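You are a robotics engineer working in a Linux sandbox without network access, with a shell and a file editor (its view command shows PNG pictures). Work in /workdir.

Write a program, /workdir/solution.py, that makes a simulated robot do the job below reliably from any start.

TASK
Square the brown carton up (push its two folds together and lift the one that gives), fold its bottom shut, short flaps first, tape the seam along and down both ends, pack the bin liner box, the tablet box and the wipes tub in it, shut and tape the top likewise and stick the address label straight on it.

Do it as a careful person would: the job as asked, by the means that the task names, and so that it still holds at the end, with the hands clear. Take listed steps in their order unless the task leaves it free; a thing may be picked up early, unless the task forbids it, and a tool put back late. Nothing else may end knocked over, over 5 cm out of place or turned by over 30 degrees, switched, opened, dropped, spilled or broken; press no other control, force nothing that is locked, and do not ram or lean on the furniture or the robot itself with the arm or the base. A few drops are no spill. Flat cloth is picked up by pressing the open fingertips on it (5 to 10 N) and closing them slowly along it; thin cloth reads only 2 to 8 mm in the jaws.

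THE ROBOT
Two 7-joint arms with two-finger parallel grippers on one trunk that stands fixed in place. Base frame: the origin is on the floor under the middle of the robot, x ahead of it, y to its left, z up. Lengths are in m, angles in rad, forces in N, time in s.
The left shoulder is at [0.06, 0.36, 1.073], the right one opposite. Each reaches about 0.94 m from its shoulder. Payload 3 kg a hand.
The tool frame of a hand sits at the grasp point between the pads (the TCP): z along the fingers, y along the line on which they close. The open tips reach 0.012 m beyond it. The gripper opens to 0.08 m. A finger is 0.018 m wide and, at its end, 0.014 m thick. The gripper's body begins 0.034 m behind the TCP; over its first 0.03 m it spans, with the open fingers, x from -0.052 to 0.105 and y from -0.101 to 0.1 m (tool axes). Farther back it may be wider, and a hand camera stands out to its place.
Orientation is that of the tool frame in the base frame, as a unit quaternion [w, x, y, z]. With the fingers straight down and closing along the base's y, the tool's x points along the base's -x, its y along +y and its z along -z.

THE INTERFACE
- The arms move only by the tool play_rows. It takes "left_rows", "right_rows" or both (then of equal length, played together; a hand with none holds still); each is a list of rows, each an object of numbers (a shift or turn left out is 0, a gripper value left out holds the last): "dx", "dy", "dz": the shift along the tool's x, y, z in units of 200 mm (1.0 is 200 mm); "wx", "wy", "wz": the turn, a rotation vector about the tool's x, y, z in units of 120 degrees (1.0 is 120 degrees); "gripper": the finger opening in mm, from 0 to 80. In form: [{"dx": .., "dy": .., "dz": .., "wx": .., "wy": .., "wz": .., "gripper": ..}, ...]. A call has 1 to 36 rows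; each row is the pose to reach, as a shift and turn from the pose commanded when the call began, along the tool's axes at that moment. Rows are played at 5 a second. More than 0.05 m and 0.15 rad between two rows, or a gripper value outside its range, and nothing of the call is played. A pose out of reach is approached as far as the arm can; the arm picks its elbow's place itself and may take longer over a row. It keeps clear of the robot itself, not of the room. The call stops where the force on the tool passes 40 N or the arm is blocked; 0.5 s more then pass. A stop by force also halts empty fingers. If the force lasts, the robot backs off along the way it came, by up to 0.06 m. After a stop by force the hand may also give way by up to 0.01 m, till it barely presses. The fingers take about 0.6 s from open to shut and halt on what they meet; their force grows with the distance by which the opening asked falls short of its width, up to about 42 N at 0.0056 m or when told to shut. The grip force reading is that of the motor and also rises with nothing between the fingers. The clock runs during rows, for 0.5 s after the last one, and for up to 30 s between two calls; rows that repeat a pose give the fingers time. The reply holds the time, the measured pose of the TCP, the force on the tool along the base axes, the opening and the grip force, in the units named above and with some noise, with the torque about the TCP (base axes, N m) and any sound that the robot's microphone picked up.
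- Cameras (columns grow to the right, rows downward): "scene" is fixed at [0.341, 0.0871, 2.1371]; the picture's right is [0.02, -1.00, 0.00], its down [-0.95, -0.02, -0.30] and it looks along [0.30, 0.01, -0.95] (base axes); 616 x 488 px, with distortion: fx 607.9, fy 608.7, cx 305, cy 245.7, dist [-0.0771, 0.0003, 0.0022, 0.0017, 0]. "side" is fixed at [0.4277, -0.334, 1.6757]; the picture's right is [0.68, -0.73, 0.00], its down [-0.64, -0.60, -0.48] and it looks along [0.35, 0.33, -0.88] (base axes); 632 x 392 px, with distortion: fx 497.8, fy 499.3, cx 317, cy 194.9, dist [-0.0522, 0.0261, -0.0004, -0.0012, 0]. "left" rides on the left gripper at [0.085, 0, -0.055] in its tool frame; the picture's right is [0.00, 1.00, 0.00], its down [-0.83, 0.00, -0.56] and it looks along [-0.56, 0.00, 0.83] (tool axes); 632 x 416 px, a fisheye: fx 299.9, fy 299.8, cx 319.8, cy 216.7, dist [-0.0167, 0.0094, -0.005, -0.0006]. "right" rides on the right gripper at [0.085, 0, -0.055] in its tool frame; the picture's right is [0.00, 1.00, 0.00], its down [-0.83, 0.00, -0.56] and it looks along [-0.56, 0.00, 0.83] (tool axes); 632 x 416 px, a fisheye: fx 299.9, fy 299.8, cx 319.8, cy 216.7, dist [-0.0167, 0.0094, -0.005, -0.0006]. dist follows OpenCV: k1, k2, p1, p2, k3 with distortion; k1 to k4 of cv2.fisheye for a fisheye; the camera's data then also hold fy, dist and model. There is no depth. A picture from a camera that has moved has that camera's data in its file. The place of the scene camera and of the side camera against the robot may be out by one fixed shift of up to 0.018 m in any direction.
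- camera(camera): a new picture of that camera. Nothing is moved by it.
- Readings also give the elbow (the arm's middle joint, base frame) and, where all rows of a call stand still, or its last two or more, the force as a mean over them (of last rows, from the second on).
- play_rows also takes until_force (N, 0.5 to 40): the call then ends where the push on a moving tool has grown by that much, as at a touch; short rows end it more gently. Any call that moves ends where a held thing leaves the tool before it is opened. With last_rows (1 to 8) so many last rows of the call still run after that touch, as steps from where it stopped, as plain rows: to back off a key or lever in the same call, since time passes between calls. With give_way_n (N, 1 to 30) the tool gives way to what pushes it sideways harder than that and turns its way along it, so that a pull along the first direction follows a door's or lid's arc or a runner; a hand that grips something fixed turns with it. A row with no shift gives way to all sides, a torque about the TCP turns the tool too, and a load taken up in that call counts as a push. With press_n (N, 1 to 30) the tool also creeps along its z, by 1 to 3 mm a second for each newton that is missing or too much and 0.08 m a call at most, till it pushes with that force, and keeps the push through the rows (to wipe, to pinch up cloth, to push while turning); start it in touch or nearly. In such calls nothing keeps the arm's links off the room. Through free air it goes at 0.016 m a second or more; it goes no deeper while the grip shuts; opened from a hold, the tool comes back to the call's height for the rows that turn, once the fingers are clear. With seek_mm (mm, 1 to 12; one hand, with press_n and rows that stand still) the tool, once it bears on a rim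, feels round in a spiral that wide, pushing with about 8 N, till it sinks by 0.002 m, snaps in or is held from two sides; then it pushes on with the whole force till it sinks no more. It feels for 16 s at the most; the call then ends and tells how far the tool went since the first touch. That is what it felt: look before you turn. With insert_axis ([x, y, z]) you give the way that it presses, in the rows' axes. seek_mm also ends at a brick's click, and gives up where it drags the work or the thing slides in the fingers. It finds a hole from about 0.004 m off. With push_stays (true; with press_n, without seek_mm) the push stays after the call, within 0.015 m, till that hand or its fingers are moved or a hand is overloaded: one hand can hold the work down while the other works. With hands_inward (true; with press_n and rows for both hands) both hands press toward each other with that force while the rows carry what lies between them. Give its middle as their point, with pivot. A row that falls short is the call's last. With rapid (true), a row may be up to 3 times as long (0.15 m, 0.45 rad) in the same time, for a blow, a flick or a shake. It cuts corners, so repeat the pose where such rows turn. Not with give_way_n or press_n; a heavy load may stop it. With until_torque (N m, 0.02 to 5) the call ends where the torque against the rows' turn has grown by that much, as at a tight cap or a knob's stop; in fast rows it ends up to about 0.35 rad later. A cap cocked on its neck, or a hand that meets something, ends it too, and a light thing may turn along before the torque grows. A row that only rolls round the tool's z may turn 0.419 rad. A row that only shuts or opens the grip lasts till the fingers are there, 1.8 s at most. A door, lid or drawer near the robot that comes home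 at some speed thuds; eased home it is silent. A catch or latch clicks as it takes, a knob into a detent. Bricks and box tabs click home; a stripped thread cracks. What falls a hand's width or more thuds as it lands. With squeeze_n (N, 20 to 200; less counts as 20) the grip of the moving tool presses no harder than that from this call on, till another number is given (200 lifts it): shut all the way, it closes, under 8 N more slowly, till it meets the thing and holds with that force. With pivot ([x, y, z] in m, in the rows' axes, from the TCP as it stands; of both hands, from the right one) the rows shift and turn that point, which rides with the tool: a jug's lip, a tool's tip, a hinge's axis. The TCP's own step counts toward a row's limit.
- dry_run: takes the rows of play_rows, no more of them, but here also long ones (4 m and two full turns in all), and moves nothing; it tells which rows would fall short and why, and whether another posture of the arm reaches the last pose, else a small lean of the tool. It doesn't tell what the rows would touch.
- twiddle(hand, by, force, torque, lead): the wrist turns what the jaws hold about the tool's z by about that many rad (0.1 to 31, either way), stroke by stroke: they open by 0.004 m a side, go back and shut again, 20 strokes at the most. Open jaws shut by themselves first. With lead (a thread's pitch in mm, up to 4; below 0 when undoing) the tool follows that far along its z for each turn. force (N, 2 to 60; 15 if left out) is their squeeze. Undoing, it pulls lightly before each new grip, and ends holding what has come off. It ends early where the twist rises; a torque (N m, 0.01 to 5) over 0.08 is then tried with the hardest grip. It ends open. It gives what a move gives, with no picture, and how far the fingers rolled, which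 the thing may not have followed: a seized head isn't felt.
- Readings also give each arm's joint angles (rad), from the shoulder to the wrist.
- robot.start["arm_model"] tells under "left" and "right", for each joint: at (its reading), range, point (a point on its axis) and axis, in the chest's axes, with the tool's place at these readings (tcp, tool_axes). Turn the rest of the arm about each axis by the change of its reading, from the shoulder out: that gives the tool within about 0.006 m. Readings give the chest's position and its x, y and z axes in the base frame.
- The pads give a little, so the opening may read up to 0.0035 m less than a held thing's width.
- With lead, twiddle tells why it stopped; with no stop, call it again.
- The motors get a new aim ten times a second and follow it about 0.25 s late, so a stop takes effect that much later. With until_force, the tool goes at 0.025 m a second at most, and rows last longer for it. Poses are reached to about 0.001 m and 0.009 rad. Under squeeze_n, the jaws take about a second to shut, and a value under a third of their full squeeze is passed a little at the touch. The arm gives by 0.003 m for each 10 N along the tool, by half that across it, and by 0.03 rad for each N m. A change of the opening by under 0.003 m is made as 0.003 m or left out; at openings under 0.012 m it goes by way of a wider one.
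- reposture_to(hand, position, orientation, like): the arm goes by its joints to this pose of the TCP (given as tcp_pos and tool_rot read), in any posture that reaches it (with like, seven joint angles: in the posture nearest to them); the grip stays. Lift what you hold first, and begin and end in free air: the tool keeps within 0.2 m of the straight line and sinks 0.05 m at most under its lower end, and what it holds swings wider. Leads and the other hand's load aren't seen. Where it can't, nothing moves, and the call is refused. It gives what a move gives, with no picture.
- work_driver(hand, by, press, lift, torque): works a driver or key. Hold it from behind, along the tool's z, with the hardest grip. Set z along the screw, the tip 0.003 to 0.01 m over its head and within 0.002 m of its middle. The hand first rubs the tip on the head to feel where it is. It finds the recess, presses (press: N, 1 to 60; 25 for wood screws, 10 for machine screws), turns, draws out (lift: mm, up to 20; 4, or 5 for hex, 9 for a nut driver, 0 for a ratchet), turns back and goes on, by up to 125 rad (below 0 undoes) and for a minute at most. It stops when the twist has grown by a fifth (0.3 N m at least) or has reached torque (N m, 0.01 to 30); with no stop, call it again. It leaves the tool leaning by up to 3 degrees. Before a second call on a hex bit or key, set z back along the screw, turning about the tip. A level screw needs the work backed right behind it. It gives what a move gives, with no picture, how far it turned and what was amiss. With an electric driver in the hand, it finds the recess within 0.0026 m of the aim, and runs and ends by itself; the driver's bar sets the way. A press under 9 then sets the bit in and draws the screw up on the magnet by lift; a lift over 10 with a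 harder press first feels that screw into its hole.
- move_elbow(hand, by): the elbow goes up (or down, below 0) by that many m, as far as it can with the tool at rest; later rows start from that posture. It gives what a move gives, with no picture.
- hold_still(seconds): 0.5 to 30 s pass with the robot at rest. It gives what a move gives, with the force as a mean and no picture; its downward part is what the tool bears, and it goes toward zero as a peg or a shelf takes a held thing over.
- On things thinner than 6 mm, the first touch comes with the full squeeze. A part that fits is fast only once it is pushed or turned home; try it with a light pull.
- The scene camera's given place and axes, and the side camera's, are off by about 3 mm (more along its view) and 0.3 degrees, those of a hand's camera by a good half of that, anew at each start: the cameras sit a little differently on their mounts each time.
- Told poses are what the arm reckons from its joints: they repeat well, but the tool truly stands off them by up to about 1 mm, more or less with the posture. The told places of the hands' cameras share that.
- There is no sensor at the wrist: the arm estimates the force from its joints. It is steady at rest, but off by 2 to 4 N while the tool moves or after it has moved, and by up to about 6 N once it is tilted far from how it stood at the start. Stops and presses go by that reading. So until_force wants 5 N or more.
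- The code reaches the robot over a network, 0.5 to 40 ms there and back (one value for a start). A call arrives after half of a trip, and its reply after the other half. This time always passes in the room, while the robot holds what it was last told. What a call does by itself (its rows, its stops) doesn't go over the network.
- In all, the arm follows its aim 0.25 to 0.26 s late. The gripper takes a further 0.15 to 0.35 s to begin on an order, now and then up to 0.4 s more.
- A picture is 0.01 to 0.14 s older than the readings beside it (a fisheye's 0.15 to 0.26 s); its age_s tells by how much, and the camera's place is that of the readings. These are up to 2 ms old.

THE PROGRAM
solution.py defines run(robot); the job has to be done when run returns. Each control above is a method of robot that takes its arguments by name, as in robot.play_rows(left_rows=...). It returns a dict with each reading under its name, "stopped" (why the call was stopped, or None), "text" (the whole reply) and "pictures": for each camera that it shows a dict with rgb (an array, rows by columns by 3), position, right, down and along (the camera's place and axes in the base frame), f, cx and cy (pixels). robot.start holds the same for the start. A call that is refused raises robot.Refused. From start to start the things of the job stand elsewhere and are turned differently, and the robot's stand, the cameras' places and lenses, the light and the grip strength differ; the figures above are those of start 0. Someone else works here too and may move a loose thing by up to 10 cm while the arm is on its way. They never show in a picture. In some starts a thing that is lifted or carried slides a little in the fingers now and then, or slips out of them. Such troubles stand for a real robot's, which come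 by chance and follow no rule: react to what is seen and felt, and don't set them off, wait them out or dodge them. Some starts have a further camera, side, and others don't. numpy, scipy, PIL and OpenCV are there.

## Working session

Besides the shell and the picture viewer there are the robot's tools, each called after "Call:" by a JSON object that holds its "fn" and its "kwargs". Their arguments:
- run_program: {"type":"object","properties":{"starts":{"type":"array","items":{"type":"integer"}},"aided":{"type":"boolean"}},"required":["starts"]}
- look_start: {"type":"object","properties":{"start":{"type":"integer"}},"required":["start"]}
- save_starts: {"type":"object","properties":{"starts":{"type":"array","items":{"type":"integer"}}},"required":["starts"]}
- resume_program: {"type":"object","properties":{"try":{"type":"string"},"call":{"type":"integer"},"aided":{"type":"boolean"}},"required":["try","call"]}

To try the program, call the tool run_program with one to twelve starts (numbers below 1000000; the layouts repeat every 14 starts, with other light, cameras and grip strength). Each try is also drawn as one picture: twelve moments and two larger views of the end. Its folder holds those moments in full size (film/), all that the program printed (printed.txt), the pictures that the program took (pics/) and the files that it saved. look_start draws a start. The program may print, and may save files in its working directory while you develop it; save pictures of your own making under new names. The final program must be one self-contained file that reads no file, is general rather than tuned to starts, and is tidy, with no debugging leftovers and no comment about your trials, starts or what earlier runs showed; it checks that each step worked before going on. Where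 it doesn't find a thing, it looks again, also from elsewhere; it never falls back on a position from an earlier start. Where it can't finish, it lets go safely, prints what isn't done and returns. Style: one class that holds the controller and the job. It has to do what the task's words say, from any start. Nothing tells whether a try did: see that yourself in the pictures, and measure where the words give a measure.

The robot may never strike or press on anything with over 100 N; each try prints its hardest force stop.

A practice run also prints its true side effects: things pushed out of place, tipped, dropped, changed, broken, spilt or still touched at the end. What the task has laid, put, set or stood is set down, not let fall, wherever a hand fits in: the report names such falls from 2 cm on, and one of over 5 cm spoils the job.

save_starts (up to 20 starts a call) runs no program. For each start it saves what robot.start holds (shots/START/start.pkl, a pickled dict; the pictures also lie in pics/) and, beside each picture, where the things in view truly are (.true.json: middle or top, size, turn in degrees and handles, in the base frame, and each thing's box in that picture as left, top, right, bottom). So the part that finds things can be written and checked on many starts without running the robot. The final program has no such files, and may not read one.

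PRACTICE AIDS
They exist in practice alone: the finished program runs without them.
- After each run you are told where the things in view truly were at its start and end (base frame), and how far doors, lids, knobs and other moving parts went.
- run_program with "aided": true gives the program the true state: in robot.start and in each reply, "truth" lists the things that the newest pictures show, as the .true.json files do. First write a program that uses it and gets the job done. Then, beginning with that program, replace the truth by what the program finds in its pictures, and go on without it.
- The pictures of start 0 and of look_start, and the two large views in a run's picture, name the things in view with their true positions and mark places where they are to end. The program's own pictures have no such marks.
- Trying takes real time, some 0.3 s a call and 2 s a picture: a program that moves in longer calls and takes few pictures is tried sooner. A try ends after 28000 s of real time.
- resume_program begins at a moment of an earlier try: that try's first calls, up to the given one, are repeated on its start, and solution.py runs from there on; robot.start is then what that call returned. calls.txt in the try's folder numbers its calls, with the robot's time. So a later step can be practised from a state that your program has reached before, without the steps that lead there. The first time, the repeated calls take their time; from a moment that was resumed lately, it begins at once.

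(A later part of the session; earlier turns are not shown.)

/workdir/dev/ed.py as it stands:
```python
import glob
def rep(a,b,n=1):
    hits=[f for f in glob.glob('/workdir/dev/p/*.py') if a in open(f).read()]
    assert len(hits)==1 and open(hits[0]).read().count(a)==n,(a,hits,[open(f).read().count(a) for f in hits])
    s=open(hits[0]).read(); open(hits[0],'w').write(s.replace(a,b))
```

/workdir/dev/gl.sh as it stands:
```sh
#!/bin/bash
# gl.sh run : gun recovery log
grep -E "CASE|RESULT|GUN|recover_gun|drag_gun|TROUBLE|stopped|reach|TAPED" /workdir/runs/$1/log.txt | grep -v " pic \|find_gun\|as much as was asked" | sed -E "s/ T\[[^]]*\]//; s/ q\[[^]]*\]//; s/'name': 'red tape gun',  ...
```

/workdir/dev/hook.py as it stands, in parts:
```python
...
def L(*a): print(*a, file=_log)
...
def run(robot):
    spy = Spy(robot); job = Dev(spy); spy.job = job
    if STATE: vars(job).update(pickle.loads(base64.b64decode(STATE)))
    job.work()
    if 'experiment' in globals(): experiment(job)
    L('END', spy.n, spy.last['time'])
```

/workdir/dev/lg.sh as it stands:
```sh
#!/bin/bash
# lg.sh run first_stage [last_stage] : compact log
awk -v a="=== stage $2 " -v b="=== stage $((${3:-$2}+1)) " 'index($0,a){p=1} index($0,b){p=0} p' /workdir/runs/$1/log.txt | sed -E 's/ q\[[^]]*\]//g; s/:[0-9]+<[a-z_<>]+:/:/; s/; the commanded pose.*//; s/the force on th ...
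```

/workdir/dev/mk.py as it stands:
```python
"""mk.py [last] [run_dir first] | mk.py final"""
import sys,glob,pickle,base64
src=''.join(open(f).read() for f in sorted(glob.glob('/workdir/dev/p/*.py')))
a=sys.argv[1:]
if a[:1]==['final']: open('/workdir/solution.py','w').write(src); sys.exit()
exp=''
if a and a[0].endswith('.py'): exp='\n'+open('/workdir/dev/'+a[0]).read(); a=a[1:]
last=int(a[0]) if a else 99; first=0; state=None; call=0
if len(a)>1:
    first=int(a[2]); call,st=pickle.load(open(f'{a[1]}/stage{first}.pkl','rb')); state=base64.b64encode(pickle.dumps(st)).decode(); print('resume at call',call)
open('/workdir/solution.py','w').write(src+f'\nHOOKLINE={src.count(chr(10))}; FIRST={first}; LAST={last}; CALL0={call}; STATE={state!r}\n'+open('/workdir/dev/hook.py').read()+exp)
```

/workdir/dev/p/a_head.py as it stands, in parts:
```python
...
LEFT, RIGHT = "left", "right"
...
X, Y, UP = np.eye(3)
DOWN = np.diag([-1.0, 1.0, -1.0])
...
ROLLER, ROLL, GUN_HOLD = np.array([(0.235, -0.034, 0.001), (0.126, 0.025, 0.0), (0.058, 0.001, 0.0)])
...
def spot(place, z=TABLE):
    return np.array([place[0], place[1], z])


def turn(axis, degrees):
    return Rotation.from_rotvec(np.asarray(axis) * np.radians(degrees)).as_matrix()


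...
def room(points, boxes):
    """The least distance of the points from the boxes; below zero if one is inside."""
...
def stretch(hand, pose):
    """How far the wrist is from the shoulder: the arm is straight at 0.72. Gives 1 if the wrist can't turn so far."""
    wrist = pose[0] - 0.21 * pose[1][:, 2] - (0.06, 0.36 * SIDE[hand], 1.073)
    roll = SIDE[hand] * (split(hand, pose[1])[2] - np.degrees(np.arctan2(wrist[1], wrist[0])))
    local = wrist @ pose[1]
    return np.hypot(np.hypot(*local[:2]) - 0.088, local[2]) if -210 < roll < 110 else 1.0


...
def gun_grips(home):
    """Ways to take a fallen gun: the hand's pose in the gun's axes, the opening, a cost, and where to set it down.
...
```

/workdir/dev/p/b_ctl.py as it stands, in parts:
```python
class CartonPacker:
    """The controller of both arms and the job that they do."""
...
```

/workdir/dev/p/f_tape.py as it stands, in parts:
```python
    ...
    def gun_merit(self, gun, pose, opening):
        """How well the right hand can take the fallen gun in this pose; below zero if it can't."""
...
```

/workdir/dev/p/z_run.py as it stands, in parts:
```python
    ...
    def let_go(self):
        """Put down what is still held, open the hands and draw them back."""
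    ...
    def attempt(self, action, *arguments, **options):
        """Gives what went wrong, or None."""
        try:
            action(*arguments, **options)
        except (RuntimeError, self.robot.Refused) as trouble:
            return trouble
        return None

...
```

```bash
cd /workdir/dev && ./gl.sh 074_start59 | head -60
```

```text
     >> stopped in row 6 (right hand): the held thing left the tool
!!! TROUBLE the arm was stopped: stopped in row 6 (right hand): the held thing left the tool
   GUN sc 0.78 {'centre': [0.813, -0.428, 0.779], 'yaw': 32.0, 'tilt': 0, 'foot_top_z': [0.75, 0.808], 'handles': [[0.743, -0.492, 0.779]]}
   GUN at [745 -487 777] u [0.84 0.54 -0.02] v [-0.53 0.82 0.20] w [0.13 -0.16 0.98]
149 travel:572  |r [797 -466 834] F[1.8 1.3 -0.6] w44.5 g0
150 recover_gun:1191  |r [790 -457 776] F[0.5 -0.7 3.2] w44.5 g0
151 jaws:551  |r [791 -458 777] F[-0.9 -3.0 5.4] w22.0 g44
152 recover_gun:1195  |r [790 -457 805] F[0.2 -0.6 -5.2] w22.0 g44
153 travel:572  |r [788 -453 839] F[2.0 1.6 -4.9] w22.0 g44
154 recover_gun:1198  |r [790 -453 775] F[-1.3 -1.8 -2.2] w22.0 g44
155 jaws:551  |r [790 -453 775] F[-1.2 0.5 0.3] w44.8 g0
156 recover_gun:1200  |r [789 -453 864] F[1.3 0.2 -1.2] w44.8 g0
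     >> stopped in row 32 (right hand): the held thing left the tool
!!! TROUBLE the arm was stopped: stopped in row 32 (right hand): the held thing left the tool
   GUN sc 0.65 {'centre': [0.671, -0.307, 0.779], 'yaw': -127.0, 'tilt': 0, 'foot_top_z': [0.75, 0.808], 'handles': [[0.713, -0.222, 0.779]]}
   GUN at [711 -222 778] u [-0.59 -0.80 -0.04] v [0.80 -0.59 -0.03] w [-0.00 -0.05 1.00]
193 travel:572  |r [656 -338 839] F[1.9 0.0 1.7] w0.0 g34
194 drag_gun:1173  |r [656 -339 820] F[-0.6 0.1 1.9] w0.0 g34
195 drag_gun:1175  |r [740 -440 820] F[0.5 0.4 10.6] w0.0 g34
196 drag_gun:1176  |r [740 -440 864] F[0.2 -1.0 1.7] w0.0 g34
   GUN sc 0.73 {'centre': [0.755, -0.405, 0.779], 'yaw': -126.0, 'tilt': 0, 'foot_top_z': [0.75, 0.808], 'handles': [[0.796, -0.319, 0.779]]}
   GUN at [792 -321 777] u [-0.58 -0.82 -0.03] v [0.82 -0.58 -0.05] w [0.02 -0.05 1.00]
208 travel:572  |r [739 -438 840] F[0.6 -2.1 0.5] w0.0 g34
209 drag_gun:1173  |r [739 -438 820] F[0.8 -2.4 2.4] w0.0 g34
210 drag_gun:1175  |r [740 -438 820] F[-1.5 0.6 9.4] w0.0 g35
211 drag_gun:1176  |r [739 -440 865] F[0.8 -0.7 0.9] w0.0 g35
   GUN sc 0.73 {'centre': [0.755, -0.406, 0.779], 'yaw': -126.0, 'tilt': 0, 'foot_top_z': [0.75, 0.808], 'handles': [[0.796, -0.32, 0.779]]}
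   GUN at [794 -321 776] u [-0.57 -0.82 -0.06] v [0.81 -0.58 0.07] w [-0.10 -0.01 1.00]
223 travel:572  |r [742 -439 840] F[0.6 1.1 1.4] w0.0 g34
224 drag_gun:1173  |r [742 -439 820] F[1.4 -1.1 1.6] w0.0 g34
225 drag_gun:1175  |r [742 -439 820] F[3.5 0.6 7.0] w0.0 g34
226 drag_gun:1176  |r [740 -440 866] F[2.0 0.1 1.1] w0.0 g34
   GUN sc 0.74 {'centre': [0.755, -0.406, 0.779], 'yaw': -126.0, 'tilt': 0, 'foot_top_z': [0.75, 0.808], 'handles': [[0.796, -0.32, 0.779]]}
   GUN at [794 -321 776] u [-0.58 -0.82 -0.04] v [0.82 -0.58 0.01] w [-0.03 -0.03 1.00]
238 travel:572  |r [741 -439 839] F[0.3 -0.3 0.0] w0.0 g34
239 drag_gun:1173  |r [742 -440 820] F[1.5 -0.5 1.4] w0.0 g34
240 drag_gun:1175  |r [742 -440 820] F[3.7 1.3 7.4] w0.0 g34
241 drag_gun:1176  |r [740 -441 865] F[0.7 -0.5 -0.9] w0.0 g34
   GUN sc 0.74 {'centre': [0.756, -0.406, 0.779], 'yaw': -126.0, 'tilt': 0, 'foot_top_z': [0.75, 0.808], 'handles': [[0.797, -0.32, 0.779]]}
   GUN at [794 -321 776] u [-0.57 -0.82 -0.04] v [0.82 -0.57 0.00] w [-0.02 -0.03 1.00]
253 travel:572  |r [742 -438 836] F[1.0 -0.4 -0.7] w0.0 g34
254 drag_gun:1173  |r [742 -438 820] F[-0.1 1.6 1.0] w0.0 g34
255 drag_gun:1175  |r [742 -438 820] F[1.6 3.7 8.3] w0.0 g34
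256 drag_gun:1176  |r [740 -439 865] F[0.5 0.5 1.5] w0.0 g35
   GUN sc 0.73 {'centre': [0.756, -0.406, 0.779], 'yaw': -126.0, 'tilt': 0, 'foot_top_z': [0.75, 0.808], 'handles': [[0.797, -0.32, 0.779]]}
   GUN at [795 -322 775] u [-0.57 -0.82 -0.06] v [0.81 -0.58 0.07] w [-0.09 -0.01 1.00]
268 travel:572  |r [743 -439 839] F[1.1 -2.5 0.2] w0.0 g34
269 drag_gun:1173  |r [743 -439 821] F[-0.1 -2.2 1.1] w0.0 g35
270 drag_gun:1175  |r [743 -439 821] F[3.1 -1.1 7.7] w0.0 g34
271 drag_gun:1176  |r [740 -439 865] F[1.0 -1.2 1.4] w0.0 g34
   GUN sc 0.73 {'centre': [0.755, -0.406, 0.779], 'yaw': -126.0, 'tilt': 0, 'foot_top_z': [0.75, 0.808], 'handles': [[0.796, -0.32, 0.779]]}
   GUN at [793 -322 775] u [-0.57 -0.82 -0.06] v [0.81 -0.58 0.07] w [-0.09 -0.01 1.00]
283 travel:572  |r [743 -439 840] F[-1.9 -0.3 -0.3] w0.0 g27
284 drag_gun:1173  |r [743 -439 820] F[2.1 0.0 -0.1] w0.0 g27
285 drag_gun:1175  |r [743 -439 820] F[1.1 0.6 9.9] w0.0 g27
286 drag_gun:1176  |r [742 -440 864] F[-0.3 -0.8 -0.2] w0.0 g27
   GUN sc 0.73 {'centre': [0.755, -0.406, 0.779], 'yaw': -126.0, 'tilt': 0, 'foot_top_z': [0.75, 0.808], 'handles': [[0.796, -0.32, 0.779]]}
   GUN at [794 -322 776] u [-0.57 -0.82 -0.06] v [0.81 -0.58 0.07] w [-0.09 -0.01 1.00]
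298 travel:572  |r [743 -440 841] F[1.2 -1.1 1.3] w0.0 g23
299 drag_gun:1173  |r [743 -440 820] F[1.2 -1.3 2.0] w0.0 g23
```

```bash
cd /workdir/dev && python3 - <<'E'
from ed import rep
rep("""    Lying flat it goes straight home; upside down it is stood on its edge; from its edge it is tipped flat.
    \"\"\"
    level = turn(UP, home[2])
""","""    Lying flat it goes straight home; upside down it is stood on its edge; from its edge it is tipped flat.
    Where the wrist can't turn so far, the gun is first taken the other way round and laid in a better direction.
    \"\"\"
    level = turn(UP, home[2])
    for tilt, flip in itertools.product(range(-30, 31, 10), (0, 180)):
        yield (X * 0.05, turn(X, tilt + flip) @ turn(UP, 180) @ DOWN), 0.045, 12 + (tilt / 6) ** 2, (np.array([0.7, -0.39, 0.779]), turn(UP, 130) @ DOWN)
""")
E
cat > t_cov.py <<'E'
from vt import *
j=CartonPacker.__new__(CartonPacker); j.carton=np.array([.66,-.06,0,0,90,90,90,90]); j.top=.9265; j.gun_home=np.array([.72,-.45,20,.307,.125,.058])
rng=np.random.default_rng(0); res={}
for k in range(160):
    flip=rng.integers(2)*180; yaw=rng.uniform(-180,180); c=np.array([rng.uniform(.58,.86),rng.uniform(-.56,-.2),.779])
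    axes=turn(UP,yaw)@turn(X,flip); origin=c-axes@ROLL; gun=(origin,axes)
    pts=origin+np.array([(-.06,0,0),(0,0,0),ROLL,ROLLER])@axes.T
    if room(pts,[(spot(j.carton),0,.115,.08,.2)])<.012: continue
    grips=[((origin+axes@g[0],axes@g[1]),*r) for g,*r in gun_grips(j.gun_home)]
    pose,op,cost,goal=max(grips,key=lambda g:j.gun_merit(gun,*g[:2])/(1+g[2])); m=j.gun_merit(gun,pose,op)
    kind='none' if m<0 else 'mirror' if cost>=12 and op<.05 else 'roll' if op>.05 else 'normal'
    res.setdefault(kind,[]).append((int(yaw),int(flip),round(origin[0],2),round(origin[1],2)))
for k,v in res.items(): print(k,len(v),[tuple(map(float,x)) for x in v] if k!='normal' else '')
print(stretch(RIGHT,(np.array([0.7,-0.39,0.779]),turn(UP,130)@DOWN)))
E
python3 t_cov.py
```

```text
normal 119 
none 10 [(-179.0, 180.0, 0.95, -0.57), (-138.0, 0.0, 0.86, -0.12), (-174.0, 180.0, 0.95, -0.22), (-147.0, 180.0, 0.98, -0.31), (-148.0, 0.0, 0.78, -0.16), (-171.0, 0.0, 0.75, -0.2), (-123.0, 180.0, 0.87, -0.17), (135.0, 180.0, 0.9, -0.65), (-6.0, 180.0, 0.51, -0.17), (143.0, 0.0, 0.96, -0.4)]
mirror 12 [(-116.0, 180.0, 0.9, -0.26), (-131.0, 180.0, 0.88, -0.29), (-110.0, 180.0, 0.79, -0.26), (-134.0, 0.0, 0.67, -0.43), (-139.0, 0.0, 0.77, -0.46), (-116.0, 180.0, 0.85, -0.33), (-125.0, 180.0, 0.84, -0.22), (-130.0, 180.0, 0.77, -0.22), (-140.0, 0.0, 0.84, -0.31), (-111.0, 0.0, 0.63, -0.25), (-113.0, 180.0, 0.74, -0.25), (-128.0, 180.0, 0.68, -0.32)]
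0.5590494771514636
```

```bash
cd /workdir/dev && sed -i 's/    if STATE: vars(job).update(pickle.loads(base64.b64decode(STATE)))/    if STATE: vars(job).update(pickle.loads(base64.b64decode(STATE))); job.aim = {h: job.pose(h) for h in SIDE}/' hook.py && cat > x_rec.py <<'E'
def experiment(job):
    job.gun_astray = True
    for k in range(2):
        t = job.attempt(job.recover_gun); L('RESULT', t)
        if t is None: break
        job.let_go()
E
python3 mk.py x_rec.py 8 ../runs/074_start59 8; ./lg.sh 074_start60 8 | sed -E 's/\|l \[[^|]*\|/|/' | cut -c1-150 | grep -v "TRUE\|hold_flaps\|travel\|jaws" | head -32
```

```text
resume at call 114
=== stage 8 taping the bottom after call 134
   FIT ('[663.3 -50.5]', '[1.4 -1.0 52.6 52.2 90.0 90.0]') sc 0.80
   FIT ('[664.8 -48.6]', '[1.1 -1.8 90.0 90.0 90.0 90.0]') sc 0.88
   SPOT tape gun True [ 0.6554 -0.3503 -6.4308  0.307   0.125   0.058 ] sc 1.00 err [-1.6 1.7] 0.6 z0.779 tilt 0
148 t360 take_gun:1261  |r [714 -356 840] F[1.8 0.1 -1.2] w36.4 g0 T[0.24 0.07 0.02]
149 t363 take_gun:1261  |r [713 -357 780] F[1.8 0.7 -1.7] w36.4 g0 T[0.04 0.12 -0.02]
151 t370 take_gun:1261  |r [740 -379 969] F[6.4 1.1 -8.1] w21.8 g32 T[0.46 0.41 0.66]
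   HOLD [58.0 -1.0 0.8] sc 0.98
153 t377 lay_strip:1314  |r [799 -45 1114] F[8.8 0.6 -5.8] w22.6 g31 T[0.55 -0.82 0.53]
154 t379 run_roller:1270  |r [767 -46 1115] F[10.6 0.6 -6.9] w25.0 g31 T[0.30 -0.88 0.59]
!!! TROUBLE the tape gun is caught at the far edge
155 t386 put_gun_back:1425  |r [715 -358 809] F[1.1 0.1 -3.7] w21.8 g32 T[0.04 -0.08 0.15]
156 t388 put_gun_back:1425  |r [715 -358 768] F[0.0 0.1 -0.7] w21.8 g32 T[0.01 -0.32 -0.05]
   SPOT tape gun True [ 0.7431 -0.3603 -6.2153  0.307   0.125   0.058 ] sc 0.96 err [-2.9 2.7] -0.2 z0.779 tilt 0
162 t398 attempt:1416  |r [715 -358 970] F[-0.3 1.5 -1.3] w79.6 g0 T[-0.05 -0.11 -0.09]
164 t402 unwind:1425 reposture_to |l [580 330 1100] F[-0.9 0.9 0.3] w48.9 g0 T[-0.19 -0.04 0.04]
165 t404 unwind:1425 reposture_to |r [580 -330 1100] F[2.6 1.0 -1.5] w79.6 g0 T[0.05 0.22 -0.10]
=== stage 8 taping the bottom after call 165
   FIT ('[661.8 -52.0]', '[0.9 -0.7 52.1 52.5 90.0 90.0]') sc 0.82
   GUN sc 0.85 {'name': 'red tape gun', 'centre': [0.841, -0.356, 0.779], 'size': [0.307, 0.125, 0.058], 'yaw': -6.0, 'tilt': 0, 'foot_top_z': [0.75, 
   GUN at [750 -361 777] u [0.99 -0.10 -0.01] v [0.10 0.99 0.02] w [0.01 -0.02 1.00]
178 t434 recover_gun:1309  |r [804 -367 777] F[1.0 0.5 -2.5] w44.5 g0 T[0.12 0.15 -0.02]
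180 t438 recover_gun:1309  |r [804 -367 807] F[2.3 0.4 -1.9] w21.8 g32 T[-0.17 0.55 -0.04]
182 t443 recover_gun:1309  |r [712 -358 777] F[2.6 1.2 -2.1] w21.8 g32 T[-0.07 0.52 0.00]
     >> stopped in row 14 (right hand): touch
184 t446 recover_gun:1309  |r [712 -357 867] F[0.7 0.3 -0.3] w45.0 g0 T[0.09 0.12 -0.08]
   SPOT tape gun True [ 0.6525 -0.3491 -6.0294  0.307   0.125   0.058 ] sc 1.00 err [-1.5 1.9] -0.0 z0.779 tilt 0
   FIT ('[661.9 -51.7]', '[0.6 -0.6 52.1 53.0 90.0 90.0]') sc 0.82
   FIT ('[664.1 -50.8]', '[0.9 -1.7 90.0 90.0 90.0 90.0]') sc 0.89
   SPOT tape gun True [ 0.6525 -0.3486 -6.0924  0.307   0.125   0.058 ] sc 1.00 err [-1.5 2.4] -0.1 z0.779 tilt 0
200 t473 take_gun:1261  |r [710 -355 840] F[0.3 -0.4 0.4] w35.9 g0 T[0.10 0.01 0.03]
201 t476 take_gun:1261  |r [710 -354 781] F[0.3 -0.4 0.3] w35.9 g0 T[0.04 -0.08 0.04]
```

Call:
{"fn": "resume_program", "kwargs": {"try": "074_start59", "call": 196, "aided": true}}

```text
start 59: the program ran to its end; ended at 576 s after 42 calls; force stops 0; side effects: none; picture: runs/075_start59/film.png
truly, at the start (base frame, m): bin liner box middle [0.676, 0.429, 0.772], turned -156.0 degrees; brown carton inside top [0.695, -0.014, 0.828], turned 74.0 degrees; tablet box middle [0.818, 0.35, 0.775], turned 46.0 degrees; wipes tub middle [0.628, 0.339, 0.785], turned -97.0 degrees; address label middle [0.928, 0.32, 0.825], turned -101.0 degrees; brown carton back top flap middle [0.608, 0.167, 0.761], turned to 0.0 degrees (shut 90.0, open 0.0); brown carton right wall middle [0.703, 0.176, 0.754], turned to 2.0 degrees (shut 90.0, open 0.0); brown carton back wall middle [0.693, 0.142, 0.761], turned to 178.0 degrees (shut 90.0, open 0.0); brown carton left top flap middle [0.561, -0.012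, 0.758], turned to 0.0 degrees (shut 90.0, open 0.0); brown carton front top flap middle [0.567, 0.023, 0.752], turned to 0.0 degrees (shut 90.0, open 0.0); brown carton right bottom flap middle [0.785, 0.153, 0.754], turned to -0.0 degrees (shut 90.0, open 0.0); brown carton left wall middle [0.642, -0.036, 0.758], turned to 2.0 degrees (shut 90.0, open 0.0); brown carton back bottom flap middle [0.779, 0.118, 0.761], turned to 0.0 degrees (shut 90.0, open 0.0)
truly, at the end (base frame, m): brown carton middle [0.669, 0.014, 0.876], turned 179.0 degrees; bin liner box middle [0.676, 0.429, 0.772], turned -156.0 degrees; brown carton inside top [0.667, -0.063, 0.921], turned 179.0 degrees; tablet box middle [0.818, 0.35, 0.775], turned 46.0 degrees; wipes tub middle [0.628, 0.339, 0.785], turned -97.0 degrees; address label middle [0.928, 0.32, 0.825], turned -101.0 degrees; red tape gun middle [0.808, -0.418, 0.779], turned 36.0 degrees; brown carton front bottom flap middle [0.668, -0.017, 0.95], turned to 52.4 degrees (shut 90.0, open 0.0); brown carton right bottom flap middle [0.593, -0.062, 0.925], turned to 87.6 degrees (shut 90.0, open 0.0); brown carton left bottom flap middle [0.74, -0.064, 0.925], turned to 87.6 degrees (shut 90.0, open 0.0); brown carton back bottom flap middle [0.664, -0.11, 0.95], turned to 52.4 degrees (shut 90.0, open 0.0); brown carton right wall middle [0.554, -0.061, 0.876], turned to 89.4 degrees (shut 90.0, open 0.0); brown carton left wall middle [0.778, -0.066, 0.876], turned to 89.4 degrees (shut 90.0, open 0.0); brown carton front top flap middle [0.669, 0.013, 0.788], turned to 1.3 degrees (shut 90.0, open 0.0); brown carton back wall middle [0.664, -0.14, 0.876], turned to 90.6 degrees (shut 90.0, open 0.0); brown carton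 right top flap middle [0.554, -0.061, 0.792], turned to 0.0 degrees (shut 90.0, open 0.0)
truly, parts that move: brown carton back top flap turns from 90 (shut) to 0 (open) degrees: 0 at the start, 0 to 4.8 on the way, 1 at the end; brown carton right wall turns from 90 (shut) to 0 (open) degrees: 2 at the start, 2 to 134.7 on the way, 89.4 at the end; brown carton back wall turns from 90 (shut) to 0 (open) degrees: 178 at the start, 45.3 to 178 on the way, 90.6 at the end; brown carton left top flap turns from 90 (shut) to 0 (open) degrees: 0 at the start, 0 to 0 on the way, 0 at the end; brown carton front top flap turns from 90 (shut) to 0 (open) degrees: 0 at the start, 0 to 6.6 on the way, 1.3 at the end; brown carton right bottom flap turns from 90 (shut) to 0 (open) degrees: -0 at the start, -0 to 107.6 on the way, 87.6 at the end; brown carton left wall turns from 90 (shut) to 0 (open) degrees: 2 at the start, 2 to 134.7 on the way, 89.4 at the end; brown carton back bottom flap turns from 90 (shut) to 0 (open) degrees: 0 at the start, -75.2 to 90.3 on the way, 52.4 at the end
The carton is packed, taped and labelled.
```

```bash
cd /workdir/dev; python3 mk.py
```

```text
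(no output)
```

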